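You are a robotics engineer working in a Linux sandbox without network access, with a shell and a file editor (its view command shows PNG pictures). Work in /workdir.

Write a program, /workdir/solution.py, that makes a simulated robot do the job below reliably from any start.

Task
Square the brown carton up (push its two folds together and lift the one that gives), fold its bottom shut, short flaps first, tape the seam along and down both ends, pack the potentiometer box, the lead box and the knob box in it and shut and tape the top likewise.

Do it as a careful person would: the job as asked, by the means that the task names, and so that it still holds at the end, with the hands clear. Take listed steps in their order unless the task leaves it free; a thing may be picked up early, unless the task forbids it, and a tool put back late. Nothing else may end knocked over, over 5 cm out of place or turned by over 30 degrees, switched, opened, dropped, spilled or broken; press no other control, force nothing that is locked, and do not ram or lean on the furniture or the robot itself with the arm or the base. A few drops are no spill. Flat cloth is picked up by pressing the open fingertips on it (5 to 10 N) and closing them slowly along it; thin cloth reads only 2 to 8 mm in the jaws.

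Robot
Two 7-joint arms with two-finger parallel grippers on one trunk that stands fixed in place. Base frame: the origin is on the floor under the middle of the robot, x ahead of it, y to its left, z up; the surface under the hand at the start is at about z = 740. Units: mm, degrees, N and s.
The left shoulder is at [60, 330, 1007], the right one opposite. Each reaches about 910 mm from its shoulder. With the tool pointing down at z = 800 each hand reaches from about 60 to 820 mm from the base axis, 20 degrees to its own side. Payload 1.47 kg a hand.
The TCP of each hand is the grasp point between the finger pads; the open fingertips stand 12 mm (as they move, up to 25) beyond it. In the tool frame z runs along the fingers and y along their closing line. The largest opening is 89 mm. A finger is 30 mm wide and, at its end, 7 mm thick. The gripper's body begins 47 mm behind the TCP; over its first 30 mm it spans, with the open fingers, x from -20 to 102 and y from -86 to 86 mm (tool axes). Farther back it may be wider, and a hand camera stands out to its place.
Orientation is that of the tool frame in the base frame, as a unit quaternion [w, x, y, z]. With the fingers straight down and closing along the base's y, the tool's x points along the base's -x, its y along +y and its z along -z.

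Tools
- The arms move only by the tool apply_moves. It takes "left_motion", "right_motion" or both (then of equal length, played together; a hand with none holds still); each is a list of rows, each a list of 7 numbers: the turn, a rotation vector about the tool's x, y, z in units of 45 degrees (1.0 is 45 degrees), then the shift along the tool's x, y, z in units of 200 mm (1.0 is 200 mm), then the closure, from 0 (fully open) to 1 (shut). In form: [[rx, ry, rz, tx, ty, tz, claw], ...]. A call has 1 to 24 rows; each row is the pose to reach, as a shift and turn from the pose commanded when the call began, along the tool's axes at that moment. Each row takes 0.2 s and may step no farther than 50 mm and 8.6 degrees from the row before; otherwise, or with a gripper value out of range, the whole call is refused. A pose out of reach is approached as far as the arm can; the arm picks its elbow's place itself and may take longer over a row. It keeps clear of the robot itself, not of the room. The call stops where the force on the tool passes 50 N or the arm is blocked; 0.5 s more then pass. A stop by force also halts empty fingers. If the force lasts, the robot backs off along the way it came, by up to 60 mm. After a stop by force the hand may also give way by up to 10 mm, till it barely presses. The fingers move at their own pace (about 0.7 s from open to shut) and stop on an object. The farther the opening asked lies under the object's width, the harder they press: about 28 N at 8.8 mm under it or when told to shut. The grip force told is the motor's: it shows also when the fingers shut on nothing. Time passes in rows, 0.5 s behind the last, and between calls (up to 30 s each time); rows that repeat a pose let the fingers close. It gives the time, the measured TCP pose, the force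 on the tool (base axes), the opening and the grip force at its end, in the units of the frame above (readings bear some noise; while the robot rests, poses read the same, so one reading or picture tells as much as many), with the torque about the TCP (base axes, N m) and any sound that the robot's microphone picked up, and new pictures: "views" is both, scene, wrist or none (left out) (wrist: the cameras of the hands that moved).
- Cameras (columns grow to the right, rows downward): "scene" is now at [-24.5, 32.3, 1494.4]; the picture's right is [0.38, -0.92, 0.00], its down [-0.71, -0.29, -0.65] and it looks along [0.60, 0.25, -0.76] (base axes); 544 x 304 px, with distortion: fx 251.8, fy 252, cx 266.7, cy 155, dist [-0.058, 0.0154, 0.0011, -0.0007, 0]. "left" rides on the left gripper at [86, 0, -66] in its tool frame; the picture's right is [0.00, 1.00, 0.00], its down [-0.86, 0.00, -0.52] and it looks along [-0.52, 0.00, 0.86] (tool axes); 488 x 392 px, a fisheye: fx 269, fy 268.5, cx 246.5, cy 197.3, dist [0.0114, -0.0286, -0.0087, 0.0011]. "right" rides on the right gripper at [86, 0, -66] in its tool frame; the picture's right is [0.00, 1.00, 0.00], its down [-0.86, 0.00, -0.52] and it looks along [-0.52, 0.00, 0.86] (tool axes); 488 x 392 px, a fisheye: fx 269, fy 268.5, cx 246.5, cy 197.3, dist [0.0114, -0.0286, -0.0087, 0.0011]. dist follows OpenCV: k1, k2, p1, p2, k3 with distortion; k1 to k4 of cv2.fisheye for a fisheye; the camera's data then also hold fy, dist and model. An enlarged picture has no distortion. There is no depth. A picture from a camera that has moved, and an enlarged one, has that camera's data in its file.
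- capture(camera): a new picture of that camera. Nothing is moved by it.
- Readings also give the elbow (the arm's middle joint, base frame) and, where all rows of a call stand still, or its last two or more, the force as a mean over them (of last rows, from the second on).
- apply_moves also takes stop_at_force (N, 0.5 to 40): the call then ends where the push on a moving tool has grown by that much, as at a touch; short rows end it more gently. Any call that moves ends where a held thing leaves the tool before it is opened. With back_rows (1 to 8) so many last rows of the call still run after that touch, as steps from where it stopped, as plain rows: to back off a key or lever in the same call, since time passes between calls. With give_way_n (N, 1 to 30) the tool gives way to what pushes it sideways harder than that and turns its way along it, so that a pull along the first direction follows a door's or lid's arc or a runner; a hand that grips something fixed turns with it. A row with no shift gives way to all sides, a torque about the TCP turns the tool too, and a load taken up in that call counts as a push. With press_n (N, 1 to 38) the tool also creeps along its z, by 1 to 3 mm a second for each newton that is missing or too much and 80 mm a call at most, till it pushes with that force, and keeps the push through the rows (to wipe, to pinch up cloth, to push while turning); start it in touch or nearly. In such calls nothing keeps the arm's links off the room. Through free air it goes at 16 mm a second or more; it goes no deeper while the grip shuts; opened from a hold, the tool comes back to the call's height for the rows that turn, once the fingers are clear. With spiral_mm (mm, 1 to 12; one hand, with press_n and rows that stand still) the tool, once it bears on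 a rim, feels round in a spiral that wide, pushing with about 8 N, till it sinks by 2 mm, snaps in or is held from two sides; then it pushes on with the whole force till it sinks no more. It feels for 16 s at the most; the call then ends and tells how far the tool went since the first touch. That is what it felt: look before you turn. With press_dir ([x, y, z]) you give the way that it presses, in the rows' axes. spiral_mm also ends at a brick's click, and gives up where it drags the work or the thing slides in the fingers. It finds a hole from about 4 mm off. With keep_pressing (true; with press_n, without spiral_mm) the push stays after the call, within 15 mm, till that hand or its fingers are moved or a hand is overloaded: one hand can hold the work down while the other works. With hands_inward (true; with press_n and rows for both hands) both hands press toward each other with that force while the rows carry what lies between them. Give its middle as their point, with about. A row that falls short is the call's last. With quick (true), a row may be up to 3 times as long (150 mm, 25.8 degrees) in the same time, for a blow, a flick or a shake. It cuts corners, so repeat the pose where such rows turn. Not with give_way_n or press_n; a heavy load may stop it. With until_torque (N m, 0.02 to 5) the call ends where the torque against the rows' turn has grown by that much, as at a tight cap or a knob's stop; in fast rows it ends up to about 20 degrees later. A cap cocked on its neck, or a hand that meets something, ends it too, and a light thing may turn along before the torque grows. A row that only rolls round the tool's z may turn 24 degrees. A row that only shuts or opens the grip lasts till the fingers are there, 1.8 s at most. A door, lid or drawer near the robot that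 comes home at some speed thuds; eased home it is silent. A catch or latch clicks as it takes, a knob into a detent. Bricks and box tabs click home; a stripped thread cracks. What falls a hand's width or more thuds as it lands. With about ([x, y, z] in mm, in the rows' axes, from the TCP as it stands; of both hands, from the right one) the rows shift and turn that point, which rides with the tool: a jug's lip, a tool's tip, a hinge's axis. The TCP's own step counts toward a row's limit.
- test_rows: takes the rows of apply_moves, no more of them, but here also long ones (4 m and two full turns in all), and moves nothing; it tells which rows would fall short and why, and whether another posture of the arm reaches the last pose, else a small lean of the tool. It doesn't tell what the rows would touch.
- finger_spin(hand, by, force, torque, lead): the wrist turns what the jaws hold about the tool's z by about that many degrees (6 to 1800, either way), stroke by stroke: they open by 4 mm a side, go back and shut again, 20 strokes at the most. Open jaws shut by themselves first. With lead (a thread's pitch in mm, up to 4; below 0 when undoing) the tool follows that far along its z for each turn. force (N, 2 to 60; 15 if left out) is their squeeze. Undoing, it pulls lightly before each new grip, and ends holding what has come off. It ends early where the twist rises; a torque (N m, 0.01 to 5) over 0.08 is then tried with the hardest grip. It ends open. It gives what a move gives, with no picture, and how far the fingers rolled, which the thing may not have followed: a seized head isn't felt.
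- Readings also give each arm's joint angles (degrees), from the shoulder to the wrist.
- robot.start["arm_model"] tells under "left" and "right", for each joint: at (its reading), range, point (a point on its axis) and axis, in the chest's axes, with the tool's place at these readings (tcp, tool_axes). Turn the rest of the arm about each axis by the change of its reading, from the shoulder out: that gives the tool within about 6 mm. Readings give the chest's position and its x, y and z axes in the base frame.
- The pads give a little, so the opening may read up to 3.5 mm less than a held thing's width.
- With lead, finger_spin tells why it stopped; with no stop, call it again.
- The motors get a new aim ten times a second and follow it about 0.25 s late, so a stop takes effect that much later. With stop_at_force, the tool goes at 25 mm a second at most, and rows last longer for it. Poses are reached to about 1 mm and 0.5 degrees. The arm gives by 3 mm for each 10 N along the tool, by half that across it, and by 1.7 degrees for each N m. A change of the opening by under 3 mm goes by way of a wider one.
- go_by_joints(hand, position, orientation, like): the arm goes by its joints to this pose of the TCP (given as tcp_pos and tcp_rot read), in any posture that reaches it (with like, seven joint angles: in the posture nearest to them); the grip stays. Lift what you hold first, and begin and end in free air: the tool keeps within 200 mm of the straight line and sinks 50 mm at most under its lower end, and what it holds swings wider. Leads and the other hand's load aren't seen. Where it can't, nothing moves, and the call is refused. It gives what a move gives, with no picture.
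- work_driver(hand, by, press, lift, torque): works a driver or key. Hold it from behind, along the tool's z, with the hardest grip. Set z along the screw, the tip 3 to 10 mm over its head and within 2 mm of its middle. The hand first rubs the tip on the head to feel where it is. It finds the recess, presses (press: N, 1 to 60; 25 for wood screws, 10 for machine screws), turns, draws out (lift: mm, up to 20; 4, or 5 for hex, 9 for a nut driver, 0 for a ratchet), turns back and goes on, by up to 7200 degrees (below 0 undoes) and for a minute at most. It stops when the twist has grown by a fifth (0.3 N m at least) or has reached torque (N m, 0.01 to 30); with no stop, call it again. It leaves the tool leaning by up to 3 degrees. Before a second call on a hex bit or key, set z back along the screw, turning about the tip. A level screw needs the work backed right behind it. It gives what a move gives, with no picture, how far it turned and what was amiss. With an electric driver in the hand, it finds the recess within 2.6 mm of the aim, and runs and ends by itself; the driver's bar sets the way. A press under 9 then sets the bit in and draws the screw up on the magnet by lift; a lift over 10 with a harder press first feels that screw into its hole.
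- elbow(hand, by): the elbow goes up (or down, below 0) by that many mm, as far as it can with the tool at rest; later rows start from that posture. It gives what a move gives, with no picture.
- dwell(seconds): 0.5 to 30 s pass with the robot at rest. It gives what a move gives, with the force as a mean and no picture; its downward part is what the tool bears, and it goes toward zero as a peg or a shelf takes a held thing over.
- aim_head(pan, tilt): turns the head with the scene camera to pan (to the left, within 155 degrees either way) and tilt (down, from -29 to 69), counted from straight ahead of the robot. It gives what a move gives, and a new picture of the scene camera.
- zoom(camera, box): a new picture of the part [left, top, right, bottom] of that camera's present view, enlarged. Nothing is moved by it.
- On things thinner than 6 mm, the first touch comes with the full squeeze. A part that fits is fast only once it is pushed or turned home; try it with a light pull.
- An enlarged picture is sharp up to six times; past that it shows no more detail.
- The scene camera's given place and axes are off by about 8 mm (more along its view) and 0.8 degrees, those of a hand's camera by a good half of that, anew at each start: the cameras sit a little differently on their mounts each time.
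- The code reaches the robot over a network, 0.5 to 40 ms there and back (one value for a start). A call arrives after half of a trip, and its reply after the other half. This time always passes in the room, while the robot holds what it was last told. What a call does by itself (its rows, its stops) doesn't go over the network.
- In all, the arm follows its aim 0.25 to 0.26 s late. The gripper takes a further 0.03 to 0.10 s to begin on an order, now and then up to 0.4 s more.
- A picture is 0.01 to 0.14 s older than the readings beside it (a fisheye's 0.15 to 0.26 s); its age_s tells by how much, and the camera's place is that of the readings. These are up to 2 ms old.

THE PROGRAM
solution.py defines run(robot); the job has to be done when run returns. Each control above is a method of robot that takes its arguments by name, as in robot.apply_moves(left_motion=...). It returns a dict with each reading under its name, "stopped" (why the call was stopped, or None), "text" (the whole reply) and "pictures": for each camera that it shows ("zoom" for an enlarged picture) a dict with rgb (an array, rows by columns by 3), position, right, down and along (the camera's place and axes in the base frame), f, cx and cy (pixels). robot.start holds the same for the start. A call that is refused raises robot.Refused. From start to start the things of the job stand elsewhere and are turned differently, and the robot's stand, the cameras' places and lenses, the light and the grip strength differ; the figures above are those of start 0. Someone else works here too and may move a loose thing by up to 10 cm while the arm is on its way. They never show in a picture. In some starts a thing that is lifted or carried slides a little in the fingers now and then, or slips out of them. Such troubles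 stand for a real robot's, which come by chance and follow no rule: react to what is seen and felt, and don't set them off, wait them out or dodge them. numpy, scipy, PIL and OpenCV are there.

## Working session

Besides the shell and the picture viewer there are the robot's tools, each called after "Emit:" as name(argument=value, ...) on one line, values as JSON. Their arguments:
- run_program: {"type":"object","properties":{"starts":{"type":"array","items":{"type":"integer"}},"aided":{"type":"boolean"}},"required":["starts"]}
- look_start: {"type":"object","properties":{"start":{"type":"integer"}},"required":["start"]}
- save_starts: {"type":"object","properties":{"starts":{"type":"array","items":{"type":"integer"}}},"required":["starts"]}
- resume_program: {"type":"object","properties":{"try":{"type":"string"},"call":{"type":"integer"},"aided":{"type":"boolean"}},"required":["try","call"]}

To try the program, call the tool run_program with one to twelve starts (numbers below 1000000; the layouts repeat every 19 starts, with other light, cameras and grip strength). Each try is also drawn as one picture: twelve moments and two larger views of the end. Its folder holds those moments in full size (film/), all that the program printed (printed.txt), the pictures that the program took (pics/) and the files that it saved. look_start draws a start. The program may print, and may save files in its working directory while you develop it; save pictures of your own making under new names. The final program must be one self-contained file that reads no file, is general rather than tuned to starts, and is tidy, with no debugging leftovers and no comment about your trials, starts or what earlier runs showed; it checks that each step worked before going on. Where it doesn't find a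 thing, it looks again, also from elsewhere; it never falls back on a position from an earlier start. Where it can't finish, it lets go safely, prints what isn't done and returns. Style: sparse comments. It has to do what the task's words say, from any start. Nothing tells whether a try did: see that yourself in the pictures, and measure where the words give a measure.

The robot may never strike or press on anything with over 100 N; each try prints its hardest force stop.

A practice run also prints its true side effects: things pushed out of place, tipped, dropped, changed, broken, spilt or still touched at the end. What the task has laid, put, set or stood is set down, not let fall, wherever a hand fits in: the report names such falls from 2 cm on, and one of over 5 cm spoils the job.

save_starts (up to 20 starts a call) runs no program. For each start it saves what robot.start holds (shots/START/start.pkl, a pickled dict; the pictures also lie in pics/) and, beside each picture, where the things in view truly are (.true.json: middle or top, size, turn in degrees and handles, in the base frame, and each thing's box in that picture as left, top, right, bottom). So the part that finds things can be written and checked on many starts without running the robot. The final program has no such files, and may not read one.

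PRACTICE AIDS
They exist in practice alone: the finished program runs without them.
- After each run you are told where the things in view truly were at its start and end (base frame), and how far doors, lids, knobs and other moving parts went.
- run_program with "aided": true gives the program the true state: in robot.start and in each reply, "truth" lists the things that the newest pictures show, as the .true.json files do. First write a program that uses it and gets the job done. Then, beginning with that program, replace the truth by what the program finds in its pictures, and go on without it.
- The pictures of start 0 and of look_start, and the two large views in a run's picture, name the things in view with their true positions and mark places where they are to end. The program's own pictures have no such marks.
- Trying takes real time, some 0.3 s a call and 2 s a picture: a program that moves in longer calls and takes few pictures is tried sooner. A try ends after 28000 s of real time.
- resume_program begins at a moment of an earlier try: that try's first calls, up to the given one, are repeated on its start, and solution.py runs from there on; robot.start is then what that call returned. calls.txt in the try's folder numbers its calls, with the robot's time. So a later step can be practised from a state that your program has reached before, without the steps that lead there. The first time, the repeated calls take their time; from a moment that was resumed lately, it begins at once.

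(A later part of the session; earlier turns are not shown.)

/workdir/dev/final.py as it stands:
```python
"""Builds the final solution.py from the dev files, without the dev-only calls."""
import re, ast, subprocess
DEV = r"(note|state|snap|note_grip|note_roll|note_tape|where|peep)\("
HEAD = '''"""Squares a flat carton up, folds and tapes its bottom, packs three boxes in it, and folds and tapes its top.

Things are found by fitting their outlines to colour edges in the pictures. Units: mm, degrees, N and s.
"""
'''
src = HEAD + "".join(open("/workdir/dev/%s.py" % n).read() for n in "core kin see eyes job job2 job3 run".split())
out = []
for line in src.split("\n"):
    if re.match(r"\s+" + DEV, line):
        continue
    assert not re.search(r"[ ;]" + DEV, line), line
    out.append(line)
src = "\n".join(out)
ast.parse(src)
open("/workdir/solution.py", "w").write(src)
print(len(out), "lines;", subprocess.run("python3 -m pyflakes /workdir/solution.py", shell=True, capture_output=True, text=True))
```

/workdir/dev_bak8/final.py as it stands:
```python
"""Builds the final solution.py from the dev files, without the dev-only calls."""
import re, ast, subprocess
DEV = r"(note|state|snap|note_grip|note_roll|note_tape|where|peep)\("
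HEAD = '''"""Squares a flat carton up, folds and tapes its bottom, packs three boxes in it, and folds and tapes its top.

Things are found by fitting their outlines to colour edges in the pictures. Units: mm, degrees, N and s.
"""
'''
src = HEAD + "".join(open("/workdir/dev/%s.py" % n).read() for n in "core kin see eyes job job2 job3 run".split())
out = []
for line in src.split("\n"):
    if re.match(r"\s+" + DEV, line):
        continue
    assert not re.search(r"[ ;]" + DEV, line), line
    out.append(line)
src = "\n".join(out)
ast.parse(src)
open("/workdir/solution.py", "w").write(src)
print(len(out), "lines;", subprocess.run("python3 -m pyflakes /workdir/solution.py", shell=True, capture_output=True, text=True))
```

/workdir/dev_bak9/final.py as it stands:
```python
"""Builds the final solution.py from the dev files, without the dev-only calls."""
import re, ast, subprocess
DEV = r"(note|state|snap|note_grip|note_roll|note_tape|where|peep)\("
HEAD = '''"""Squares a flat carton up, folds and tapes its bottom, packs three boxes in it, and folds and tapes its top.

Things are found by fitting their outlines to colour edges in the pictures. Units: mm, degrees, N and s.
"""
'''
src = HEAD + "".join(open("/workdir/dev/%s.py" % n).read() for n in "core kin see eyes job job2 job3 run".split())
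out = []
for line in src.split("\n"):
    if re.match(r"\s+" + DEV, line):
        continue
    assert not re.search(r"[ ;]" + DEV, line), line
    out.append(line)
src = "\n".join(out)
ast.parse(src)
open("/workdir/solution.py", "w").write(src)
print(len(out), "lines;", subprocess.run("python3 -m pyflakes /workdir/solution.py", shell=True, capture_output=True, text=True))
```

```bash
cd /workdir && python3 dev/final.py && cp solution.py solution_088.py && cp -r dev dev_bak10 && python3 /tmp/unused.py; diff solution_078.py solution.py; wc solution.py
```

```text
1707 lines; CompletedProcess(args='python3 -m pyflakes /workdir/solution.py', returncode=1, stdout='', stderr='
python3.13: No module named pyflakes\n')
unused local likely_places ['score']
160,161c160,161
<     def play(self, mm=45.0, deg=8.0, frame=None, holding=False, squeezing=False, **kw):
<         """Plays waypoints, given in frame (origin, axes), and tells why they were stopped, if they were."""
---
>     def play(self, mm=45.0, deg=8.0, frame=None, holding=False, squeezing=False, loosely=False, **kw):
>         """Plays waypoints, given in frame (origin, axes), and tells why they were stopped, if they were; played loosely, they may fall short."""
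177c177
<             if short:
---
>             if short and not loosely:
208c208
<                 self.move(**{h: [row[h] for row in group] for h in moving}, **kw)
---
>                 self.move(**{h: [row[h] for row in group] for h in moving}, loosely=True, **kw)
294c294
<         """How near a posture is to the joints' ends, to a straight wrist, to the mast and to the wall on the left."""
---
>         """How near a posture is to the joints' ends, to a straight elbow or wrist, to the mast and to the wall on the left."""
300c300
<                 + 0.25 * max(1230 - elbow[2], 0) + 0.3 * max(230 - self.side * elbow[1], 0)
---
>                 + 300 * ramp(q[3], 44, 37) + 0.25 * max(1230 - elbow[2], 0) + 0.3 * max(230 - self.side * elbow[1], 0)
804c804
<             A.shift(40 * Z, *HANDS, mm=5, stop_at_force=15)
---
>             A.shift(40 * Z, *HANDS, mm=5, stop_at_force=15, loosely=True)
820c820
<                           (*overhead(moved(A.cmd[h], SIDE[h] * apart)), 0.0)] for h in hands})
---
>                           (*overhead(moved(A.cmd[h], SIDE[h] * apart)), 0.0)] for h in hands}, loosely=True)
1224c1224
<         """Presses the shut fingertips on a thing's top, leaning as little as they can, and slides it along the table."""
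---
>         """Presses the shut fingertips' lowest edge on a thing's top, leaning as little as they can, and slides it along the table."""
1229,1230c1229,1232
<             end = on_tips(top + by, leaning(camera, 0, lean * (0.3 if lean @ by > 0 else 1)), 0)
<             return on_tips(top + 4 * Z, leaning(camera, 0, lean), 0), end, drawn_back(end, 120)
---
>             R = leaning(camera, 0, lean)
>             middle = top + R @ (np.sign(R[2].round(2)) * [15, 7, 0]) * [1, 1, 0]
>             end = on_tips(middle + by, leaning(camera, 0, lean * (0.3 if lean @ by > 0 else 1)), 0)
>             return on_tips(middle + 4 * Z, R, 0), end, drawn_back(end, 120)
1363c1365
<         A.move(right=[(p, R, closure(60))] * 3 + [(p + 40 * Z + 0.15 * away * [1, 1, 0],), (p + away, R, 0.0)], mm=20)
---
>         A.move(right=[(p, R, closure(60))] * 3 + [(p + 40 * Z + 0.15 * away * [1, 1, 0],), (p + away, R, 0.0)], mm=20, loosely=True)
1466a1469,1473
>     def raised(self, grip, by):
>         """The left hand's waypoint over a grip, drawn in where the arm would be stretched."""
>         out = (grip[0] - self.arms.chain["left"].point[0]) * [1, 1, 0]
>         return moved(grip, by * (Z - unit(out) * max(np.linalg.norm(out) - 660, 0) / 210))
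> 
1481c1488
<                     way = [(p + 190 * Z, R), (p, R), (p + 210 * Z, R), moved(inside, 215 * Z), inside]
---
>                     way = [self.raised((p, R), 190), (p, R), self.raised((p, R), 210), moved(inside, 215 * Z), inside]
1527c1534,1536
<         self.pull(name, top + 8 * unit(by), by)
---
>         # pressed ahead of its middle a box trails straight, but across its width it would rock
>         across = (unit(by) @ turn(Z, box[2]) @ Y) ** 2 if height < 60 else 0
>         self.pull(name, top + (8 - 16 * across) * unit(by), by)
1562c1571
<         A.move(left=[moved(self.box, (max(A.pos("left")[2] - self.box[0][2], 30)) * Z), moved(self.box, 30 * Z)], mm=30, holding=True)
---
>         A.move(left=[self.raised(self.box, max(A.pos("left")[2] - self.box[0][2], 30)), moved(self.box, 30 * Z)], mm=30, holding=True)
1564c1573
<         A.move(left=[(None, None, closure(80))] * 3 + [moved(self.box, 150 * Z)], mm=20)
---
>         A.move(left=[(None, None, closure(80))] * 3 + [moved(self.box, 50 * Z), self.raised(self.box, 150)], mm=20)
1578c1587
<             A.hover(left=[moved(self.box, 210 * Z), inside(0.8 * slots[0], 215)], mm=30, holding=True)
---
>             A.hover(left=[self.raised(self.box, 210), inside(0.8 * slots[0], 215)], mm=30, holding=True)
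 1706 10948 85603 solution.py
```

```bash
cd /workdir; ls; cat /tmp/chk.py; cat /tmp/chk2.py
```

```text
__pycache__
dev
dev_bak1
dev_bak10
dev_bak2
dev_bak3
dev_bak4
dev_bak5
dev_bak6
dev_bak7
dev_bak8
dev_bak9
pics
runs
shots
solution.py
solution_070.py
solution_075.py
solution_078.py
solution_088.py
start0
import sys,glob,os,json
sys.path.insert(0,'/workdir/dev')
import numpy as np
from PIL import Image, ImageDraw
run=sys.argv[1]; kind=sys.argv[2]
ds=sorted(glob.glob(f'/workdir/runs/{run}_start*'))
ims=[]
for d in ds:
    z=sorted(glob.glob(d+'/pics/*_zoom.png')); l=sorted(glob.glob(d+'/pics/*_left.png'))
    if kind=='top': f=z[-2]
    if kind=='far': f=l[-1]
    im=Image.open(f).convert('RGB')
    if kind=='top':
        w,h=im.size; im=im.crop((w//2-h//2,0,w//2+h//2,h)).resize((320,320))
    else: im=im.resize((366,294))
    ImageDraw.Draw(im).text((3,3),d[-3:]+' '+os.path.basename(f),fill=(255,255,0)); ims.append(im)
W,H=ims[0].size
o=Image.new('RGB',(W*4,H*((len(ims)+3)//4)))
for k,i in enumerate(ims): o.paste(i,((k%4)*W,(k//4)*H))
o.save(f'/tmp/{kind}.png')
import sys,glob,os,json
import numpy as np
from PIL import Image, ImageDraw
run=sys.argv[1]
ims=[]
for d in sorted(glob.glob(f'/workdir/runs/{run}_start*')):
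    best=None
    for f in sorted(glob.glob(d+'/pics/*_zoom.json')):
        j=json.load(open(f)); p=j.get('position') or j.get('pos')
        if p is None: print(j.keys()); sys.exit()
        if p[0]>200 and p[1]>100 and p[2]>1150:
            im=np.asarray(Image.open(f[:-4]+'png').convert('RGB')).astype(float)+4
            a,b=np.log(im[...,0]/im[...,1]),np.log(im[...,1]/im[...,2])
            h,w=a.shape
            best=f[:-4]+'png' if ((b-2*a>0.5)&(b>0.7))[h//5:-h//5,w//5:-w//5].mean()>0.003 else best
    im=Image.open(best).convert('RGB').resize((320,257))
    ImageDraw.Draw(im).text((3,3),d[-3:]+' '+os.path.basename(best),fill=(255,255,0)); ims.append(im)
W,H=ims[0].size
o=Image.new('RGB',(W*4,H*((len(ims)+3)//4)))
for k,i in enumerate(ims): o.paste(i,((k%4)*W,(k//4)*H))
o.save('/tmp/in.png')
```

```bash
cd /workdir; sed -n 1,420p solution.py
```

```text
"""Squares a flat carton up, folds and tapes its bottom, packs three boxes in it, and folds and tapes its top.

Things are found by fitting their outlines to colour edges in the pictures. Units: mm, degrees, N and s.
"""
import itertools
import math
import re

import cv2
import numpy as np
from scipy.spatial.transform import Rotation as Rot

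HANDS = ("left", "right")
X, Y, Z = np.eye(3)
SIDE = {"left": 1, "right": -1}
TABLE, HIGH, WALL = 740.0, 1080.0, 455.0


class Failed(Exception):
    pass


class Slipped(Failed):
    pass


class Refusal(Failed):
    pass


def unit(v):
    v = np.asarray(v, float)
    return v / np.linalg.norm(v)


def turn(axis, deg):
    return Rot.from_rotvec(unit(axis) * math.radians(deg)).as_matrix()


def tool(z, x):
    """Tool axes with the fingers along z and the camera's side towards x."""
    z = unit(z)
    x = unit(np.asarray(x, float) - z * np.dot(x, z))
    return np.column_stack([x, np.cross(z, x), z])


def from_quat(q):
    return Rot.from_quat([q[1], q[2], q[3], q[0]]).as_matrix()


def to_quat(R):
    q = Rot.from_matrix(R).as_quat()
    return [float(q[3]), float(q[0]), float(q[1]), float(q[2])]


def rotvec(R):
    return Rot.from_matrix(R).as_rotvec(degrees=True)


def wrapped(angle, period=360):
    return (angle + period / 2) % period - period / 2


def ramp(value, off, on):
    return np.clip((value - off) / (on - off), 0, 1)


class Arms:
    def __init__(self, robot):
        self.robot = robot
        self.now = dict(robot.start)
        self.chain = {h: Chain(robot.start, h) for h in HANDS}
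        self.cmd = {h: self.pose(h) for h in HANDS}
        self.claw = {h: closure(self.width(h)) for h in HANDS}
        self.trail, self.heard = [], ""

    def pose(self, h):
        return np.array(self.now[h + "_tcp_pos"], float), from_quat(self.now[h + "_tcp_rot"])

    def pos(self, h):
        return self.pose(h)[0]

    def width(self, h):
        return self.now[h + "_width"]

    def force(self, h):
        return np.array(self.now[h + "_wrist_force"], float)

    def joints(self, h):
        return np.array(self.now[h + "_joint angles"], float)

    def call(self, name, **kw):
        try:
            reply = getattr(self.robot, name)(**kw)
        except self.robot.Refused as why:
            raise Refusal(f"{name} was refused: {why}") from None
        self.now.update(reply)
        self.heard += " ".join(re.findall(r"heard: .*", reply["text"]))
        return reply

    def sync(self, *hands):
        """Later moves count from where the hands truly are, which takes out the arms' own errors."""
        for h in hands or HANDS:
            self.cmd[h] = self.pose(h)

    def jump(self, h, p, R, joints, splits=2):
        try:
            why = self.call("go_by_joints", hand=h, position=p.tolist(), orientation=to_quat(R), like=[float(v) for v in joints])["stopped"]
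        except Refusal:
            if not splits:
                raise
            middle = (self.joints(h) + joints) / 2
            self.jump(h, *self.chain[h].forward(middle)[:2], middle, splits - 1)
            return self.jump(h, p, R, joints, splits - 1)
        self.sync(h)
        self.forget(h)
        if why:
            raise stop(why)

    def jump_upright(self, h, p, R, first):
        self.jump(h, p, R, self.chain[h].posture(p, R, first)[0])

    def plan(self, h, path, wrist=80):
        """The cost of a path, and the posture at its start that suits it best."""
        return self.chain[h].plan(self.steps({h: path}, 30, 8, {h: (*path[0][:2], 0.0)})[h], wrist)

    def prepare(self, h, path, wrist=80):
        """Goes by joints to a path's start, with the elbow set for the rest of it."""
        cost, joints = self.plan(h, path, wrist)
        if cost > 600:
            raise Failed(f"the {h} hand can't reach its work")
        self.jump(h, *path[0][:2], joints)

    def steps(self, paths, mm, deg, last=None):
        """Cuts waypoints (position, axes, closure; None keeps) into rows that both hands share."""
        last = last or {h: (*self.cmd[h], self.claw[h]) for h in paths}
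        out = {h: [] for h in paths}
        for i in range(max(len(p) for p in paths.values())):
            goal, n = {}, 1
            for h, path in paths.items():
                w = tuple(path[i]) + (None,) * 3 if i < len(path) else (None,) * 3
                goal[h] = tuple(last[h][k] if w[k] is None else w[k] for k in range(3))
                far = np.linalg.norm(goal[h][0] - last[h][0]) / mm
                wide = np.linalg.norm(rotvec(last[h][1].T @ goal[h][1])) / deg
                n = max(n, math.ceil(max(far, wide) - 1e-6))
            for h in paths:
                (p0, R0, _), (p1, R1, c) = last[h], goal[h]
                v = rotvec(R0.T @ R1)
                for k in range(1, n + 1):
                    R = R0 @ Rot.from_rotvec(v * k / n, degrees=True).as_matrix()
                    out[h].append((p0 + (p1 - p0) * k / n, R, c))
                last[h] = goal[h]
        return out

    def rows(self, h, poses):
        p0, R0 = self.cmd[h]
        return [[*map(float, rotvec(R0.T @ R) / 45), *map(float, R0.T @ (p - p0) / 200), float(np.clip(c, 0, 1))]
                for p, R, c in poses]

    def play(self, mm=45.0, deg=8.0, frame=None, holding=False, squeezing=False, loosely=False, **kw):
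        """Plays waypoints, given in frame (origin, axes), and tells why they were stopped, if they were; played loosely, they may fall short."""
        paths = {h: kw.pop(h) for h in HANDS if h in kw}
        if frame is not None:
            paths = {h: [framed(frame, w) for w in path] for h, path in paths.items()}
        poses = self.steps(paths, mm, deg)
        total, i, freed = len(next(iter(poses.values()))), 0, 0
        while i < total:
            size = math.ceil((total - i) / math.ceil((total - i) / 22))
            reply = self.call("apply_moves", **{h + "_motion": self.rows(h, poses[h][i:i + size]) for h in poses}, **kw)
            why, short = reply["stopped"], re.search(r".*out of reach.*", reply["text"])
            row = re.search(r"row (\d+)", why or "")
            done = int(row.group(1)) - 1 if row else 0 if why else size
            self.trail += [{h: (*self.cmd[h], self.claw[h]) for h in poses}] + [{h: poses[h][k] for h in poses} for k in range(i, i + done - 1)]
            for h in poses:
                p, R, self.claw[h] = poses[h][i + size - 1]
                self.cmd[h] = self.pose(h) if why or short or "press_n" in kw else (p, R)
            if short and not loosely:
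                raise Failed(short.group(0))
            # a finger that comes free of what it pushed is reported like a lost load, a squeeze now and then like a block
            if why and ("held thing" in why and not holding and freed < 8 or "blocked (hand" in why and squeezing and freed < 2):
                i, freed = i + (done if row else size - 1), freed + 1
                rest = self.steps({h: poses[h][i:] for h in poses}, max(mm, 20), deg)
                poses, total, i = rest, len(next(iter(rest.values()))), 0
            elif why:
                return why
            else:
                i += size
        return None

    def move(self, **kw):
        why = self.play(**kw)
        if why:
            raise stop(why)

    def hover(self, **kw):
        self.move(**kw)
        self.sync(*[h for h in HANDS if h in kw])

    def shift(self, by, *hands, **kw):
        self.move(**{h: [(self.cmd[h][0] + by,)] for h in hands}, **kw)

    def back_out(self, *hands, **kw):
        """Takes the hands back the way they came since they were last in the clear."""
        rows = [{h: row[h] for h in hands if h in row} for row in self.trail[::-1]]
        try:
            for moving, group in itertools.groupby(filter(None, rows), tuple):
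                group = list(group)
                self.move(**{h: [row[h] for row in group] for h in moving}, loosely=True, **kw)
        finally:
            self.forget(*hands)

    def forget(self, *hands):
        self.trail = [{h: w for h, w in row.items() if h not in hands} for row in self.trail if set(row) - set(hands)]


def stop(why):
    return (Slipped if "held thing" in why else Failed)(f"a move was stopped: {why}")


def framed(frame, waypoint):
    p, R, claw = (*waypoint, None, None)[:3]
    return frame[0] + frame[1] @ p, None if R is None else frame[1] @ R, claw


def overhead(waypoint):
    p, R = waypoint[:2]
    return np.array([np.clip(p[0], 380, 580), min(p[1], 330), max(p[2], HIGH)]), tool(-Z, R[:, 0])


def from_above(path):
    return [(overhead(path[0])[0], path[0][1]), *path, overhead(path[-1])]


def frame_at(pose, height=0.0):
    return np.array([pose[0], pose[1], TABLE + height]), turn(Z, pose[2])


def tip(width):
    """How far the fingertips stand beyond the TCP at this opening."""
    return math.sqrt(3600 - (width / 2 - 6) ** 2) - 34.3


def closure(width):
    return 1 - width / 89


class Chain:
    """One arm's kinematics in the base frame."""

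    def __init__(self, start, h):
        m = start["arm_model"][h]
        o, C = np.array(start["chest position"], float), np.array(start["chest axes"], float).T
        self.side, self.wall = SIDE[h], np.inf
        self.at = np.array(m["at"], float)
        self.lo, self.hi = np.array(m["range"], float).T
        self.point = np.array(m["point"]) @ C.T + o
        self.axis = np.array([unit(C @ a) for a in np.array(m["axis"], float)])
        self.tcp = C @ np.array(m["tcp"]) + o
        self.axes = Rot.from_matrix(C @ np.array(m["tool_axes"]).T).as_matrix()

    def forward(self, q):
        R, t = np.eye(3), np.zeros(3)
        points, axes = [], []
        turns = Rot.from_rotvec(self.axis * np.radians(q - self.at)[:, None]).as_matrix()
        for p, a, Q in zip(self.point, self.axis, turns):
            points.append(R @ p + t)
            axes.append(R @ a)
            t = R @ (p - Q @ p) + t
            R = R @ Q
        return R @ self.tcp + t, R @ self.axes, np.array(points), np.array(axes)

    def inverse(self, p, R, q, rounds=40, free=np.ones(7)):
        """The least change of the free joints that reaches the pose, and by how much it misses."""
        q = np.array(q, float)
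        for left in range(rounds, -1, -1):
            p1, R1, points, axes = self.forward(q)
            e = np.r_[(p - p1) / 300, np.radians(rotvec(R @ R1.T))]
            if np.linalg.norm(e) < 2e-3 or not left:
                break
            J = np.r_[np.cross(axes, p1 - points).T / 300, axes.T] * free
            dq = np.degrees(J.T @ np.linalg.solve(J @ J.T + 3e-4 * np.eye(6), e))
            q = np.clip(q + dq * min(1, 15 / (np.abs(dq).max() + 1e-9)), self.lo + 1, self.hi - 1)
        return q, 300 * np.linalg.norm(e)

    def posture(self, p, R, first, wrist=80, second=None):
        """The posture for a pose with the first joint (or else the second) at that angle and the wrist bent that way, and its miss."""
        out = p - self.point[0]
        bearing = math.degrees(math.atan2(-self.side * out[1], out[0]))
        roll = wrapped(math.degrees(math.atan2(self.side * R[1, 0], R[0, 0])) + bearing)
        seed = [first, second or 20, bearing - first, 140 - wrist / 3, 0, wrist, roll]
        return self.inverse(p, R, seed, free=np.arange(7) != (1 if second else 0))

    def strain(self, q, wall):
        """How near a posture is to the joints' ends, to a straight elbow or wrist, to the mast and to the wall on the left."""
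        _, _, points, axes = self.forward(q)
        elbow, wrist = points[3], points[4]
        leftmost = max(elbow[1] + 100 * abs(axes[3, 1]) + 55, wrist[1] + 80)
        mast = min(np.hypot(*(elbow + (wrist - elbow) * t)[:2]) for t in (0, 0.3, 0.6, 1))
        return (4 * max(leftmost - wall, 0) + 30 * max(leftmost - self.wall + 5, 0) + 2 * max(150 - mast, 0) + 6 * max(q[3] - 162, 0)
                + 300 * ramp(q[3], 44, 37) + 0.25 * max(1230 - elbow[2], 0) + 0.3 * max(230 - self.side * elbow[1], 0)
                + 4 * max(12 - np.minimum(q - self.lo, self.hi - q).min(), 0) + max(25 - abs(q[5]), 0) + 6 * max(16 - q[1], 0) * (self.side > 0))

    def plan(self, poses, wrist=80):
        """The cost and the posture for the first pose from which the arm follows the others best."""
        wall = np.clip(max(p[1] for p, *_ in poses) + 75, WALL, self.wall - 15)
        best = np.inf, None
        for first, second in [(a, None) for a in range(20 if self.side > 0 else -40, 161, 10)] + [(120, a) for a in range(15, 66, 5)]:
            start, miss = self.posture(*poses[0][:2], first, wrist, second)
            if miss > 2 or self.side > 0 and start[1] < 3:
                continue
            q, worst, travel = start, 0.0, 0.0
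            for p, R, _ in poses:
                new, miss = self.inverse(p, R, q, 4)
                worst = max(worst, self.strain(new, wall) + 20 * miss + 2 * max(np.abs(new - q).max() - 20, 0))
                travel, q = travel + 0.03 * np.linalg.norm(new - q), new
                if worst + travel > best[0]:
                    break
            else:
                best = min(best, (worst + travel + 200 * (q[5] < 0), start), key=lambda option: option[0])
        return best


def project(pic, points):
    c = (np.atleast_2d(points) - pic["position"]) @ np.array([pic["right"], pic["down"], pic["along"]]).T
    if pic.get("model") == "fisheye":
        r = np.hypot(c[:, 0], c[:, 1]) + 1e-9
        t = np.minimum(np.arctan2(r, c[:, 2]), 1.3)
        xy = c[:, :2] * (t * np.polyval([*pic["dist"][::-1], 1], t * t) / r)[:, None]
    else:
        xy = c[:, :2] / np.maximum(c[:, 2:], 1)
        if "dist" in pic:
            r2 = np.minimum((xy * xy).sum(1), 3)
            xy = xy * np.polyval([pic["dist"][1], pic["dist"][0], 1], r2)[:, None]
    return xy * [pic["f"], pic.get("fy", pic["f"])] + [pic["cx"], pic["cy"]]


def remount(pic, error):
    """The picture's camera, turned (degrees) and shifted (mm) in its own axes."""
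    axes = np.array([pic["right"], pic["down"], pic["along"]]).T
    right, down, along = (axes @ Rot.from_rotvec(error[:3], degrees=True).as_matrix()).T
    return {**pic, "position": pic["position"] + axes @ error[3:], "right": right, "down": down, "along": along}


def sample(image, uv):
    uv = uv.astype(np.float32)
    return cv2.remap(image, uv[..., 0], uv[..., 1], cv2.INTER_LINEAR)


def inside(pic, uv, margin=1):
    return ((uv > margin) & (uv < np.array(pic["rgb"].shape[1::-1]) - 1 - margin)).all(-1)


def lattice(xs, ys, z):
    return np.stack(np.meshgrid(xs, ys, [z], indexing="ij"), -1)[:, :, 0].astype(float)


def plan_view(pic, image, grid):
    return sample(image, project(pic, grid.reshape(-1, 3)).reshape(*grid.shape[:2], 2))


def chroma(rgb):
    r, g, b = np.moveaxis(np.log(cv2.GaussianBlur(rgb.astype(np.float32), (0, 0), 0.7) + 4), 2, 0)
    return np.dstack([r - g, g - b, np.maximum(np.maximum(r, g), b)])


def colour(pic, name):
    """How much each pixel is of that colour, judged against the table's."""
    a, b, light = np.moveaxis(pic["tint"], 2, 0)
    lit = ramp(light, -2.1, -1.6)
    if name == "dark":
        return ramp(light, -0.35, -1.15) * ramp(np.maximum(abs(a + 0.07), abs(b + 0.17)), 0.5, 0.3)
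    if name == "blue":
        return ramp(a + b, -0.7, -1.0) * lit
    if name == "yellow":
        return ramp(b - 2 * a, 0.2, 0.5) * ramp(b, 0.3, 0.5) * lit
    if name == "red":
        return ramp(a - b, 0.25, 0.6) * lit
    if name == "orange":
        return ramp(a, 0.14, 0.24) * ramp(b, 0.2, 0.36) * ramp(b - 2 * a, 0.45, 0.25) * ramp(a - b, 0.4, 0.2) * lit
    if name == "gun":
        return np.maximum(colour(pic, "red"), colour(pic, "orange"))
    return ramp(a, 0.025, 0.1) * ramp(a - b, 0.45, 0.25) * ramp(b - 2 * a, 0.35, 0.15) * lit * (1 - colour(pic, "orange"))


def outline(shapes):
    """Points round a union of convex shapes: their two corners, the share between these, the normal."""
    corners, first = np.vstack(shapes), np.cumsum([0] + [len(s) for s in shapes])
    rings = [k + cv2.convexHull(s.astype(np.float32), returnPoints=False)[:, 0] for k, s in zip(first, shapes)]
    i, j = np.concatenate(rings), np.concatenate([np.roll(r, -1) for r in rings])
    d = corners[j] - corners[i]
    length = np.linalg.norm(d, axis=1) + 1e-9
    normal = d[:, ::-1] * [1, -1] / length[:, None]
    count = np.clip(length / 4, 1, 150).astype(int)
    e = np.repeat(np.arange(len(i)), count)
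    t = np.concatenate([(np.arange(n) + 0.5) / n for n in count])[:, None]
    beyond = (corners[i[e]] + t * d[e] + normal[e]) @ normal.T > (corners[i] * normal).sum(1)
    ends = np.cumsum([0] + [len(r) for r in rings])
    free = np.all([beyond[:, a:b].any(1) for a, b in zip(ends, ends[1:])], 0)
    return i[e][free], j[e][free], t[free], normal[e][free]


def fit(masks, draw, expected, spread, reaches, start=None):
    """The values at which the shapes that draw gives for each mask lie on its edges, and the least share that does in any direction."""
    expected, spread = np.array(expected, float), np.array(spread, float)
    x = np.array(expected if start is None else start, float)
    for reach in reaches:
        drawn = [draw(x + d) for d in np.vstack([0 * spread, np.diag(spread) / 100])]
        half = max(4, int(reach * 0.6))
        s = np.arange(-2 * reach - half, 2 * reach + half + 1) / 2
        slopes, misses, steps, normals = [], [], [], []
        for k, mask in enumerate(masks):
            i, j, t, n = outline(drawn[0][k])
            points = [(1 - t) * c[i] + t * c[j] for c in (np.vstack(d[k]) for d in drawn)]
            seen = inside({"rgb": mask}, points[0], 4)
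            if not seen.any():
                continue
            profile = sample(mask, np.clip(points[0][:, None] + n[:, None] * s[:, None], 0, np.array(mask.shape[::-1]) - 1))
            kernel = np.r_[np.ones(half), 0, -np.ones(half)] / half
            step = np.lib.stride_tricks.sliding_window_view(profile, len(kernel), 1) @ kernel
            best = (step * (1 - 0.3 * (s[half:-half] / reach) ** 2)).argmax(1)
```

```bash
cd /workdir && grep -n "def likely_places" -A22 solution.py
```

```text
604:def likely_places(pics, hue, model, guess, turns):
605-    """The three places on the table where the colour fills the model's outline best, each with its score."""
606-    level = TABLE + np.mean([s[:, 2].mean() for s in model(*guess[3:])])
607-    grid = lattice(np.r_[150:960:5], np.r_[-650:700:5], level)
608-    scores = np.zeros((len(turns), *grid.shape[:2]))
609-    for pic in pics:
610-        eye, plan = pic["position"], plan_view(pic, colour(pic, hue), grid) / len(pics)
611-        for score, t in zip(scores, turns):
612-            inner = np.zeros((121, 121), np.uint8)
613-            for s in placed(model, np.r_[guess[:2], guess[2] + t, guess[3:]]):
614-                shadow = (eye + (s - eye) * (level - eye[2]) / np.minimum(s[:, 2:] - eye[2], -1))[:, :2] - guess[:2]
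615-                cv2.fillConvexPoly(inner, cv2.convexHull(np.round(shadow[:, ::-1] / 5 + 60).astype(np.int32)), 1)
616-            band = cv2.dilate(inner, np.ones((7, 7))) - inner
617-            score += cv2.filter2D(plan, -1, inner / max(inner.sum(), 1) - band / max(band.sum(), 1), borderType=cv2.BORDER_CONSTANT)
618-    for _ in range(3):
619-        k, i, j = np.unravel_index(scores.argmax(), scores.shape)
620-        if scores[k, i, j] < 0.2:
621-            return
622-        yield np.r_[grid[i, j, :2], guess[2] + turns[k], guess[3:]], scores[k, i, j]
623-        scores[:, max(i - 10, 0):i + 11, max(j - 10, 0):j + 11] = 0
624-
625-
626-def best_shift(mask, shapes, reach):
```

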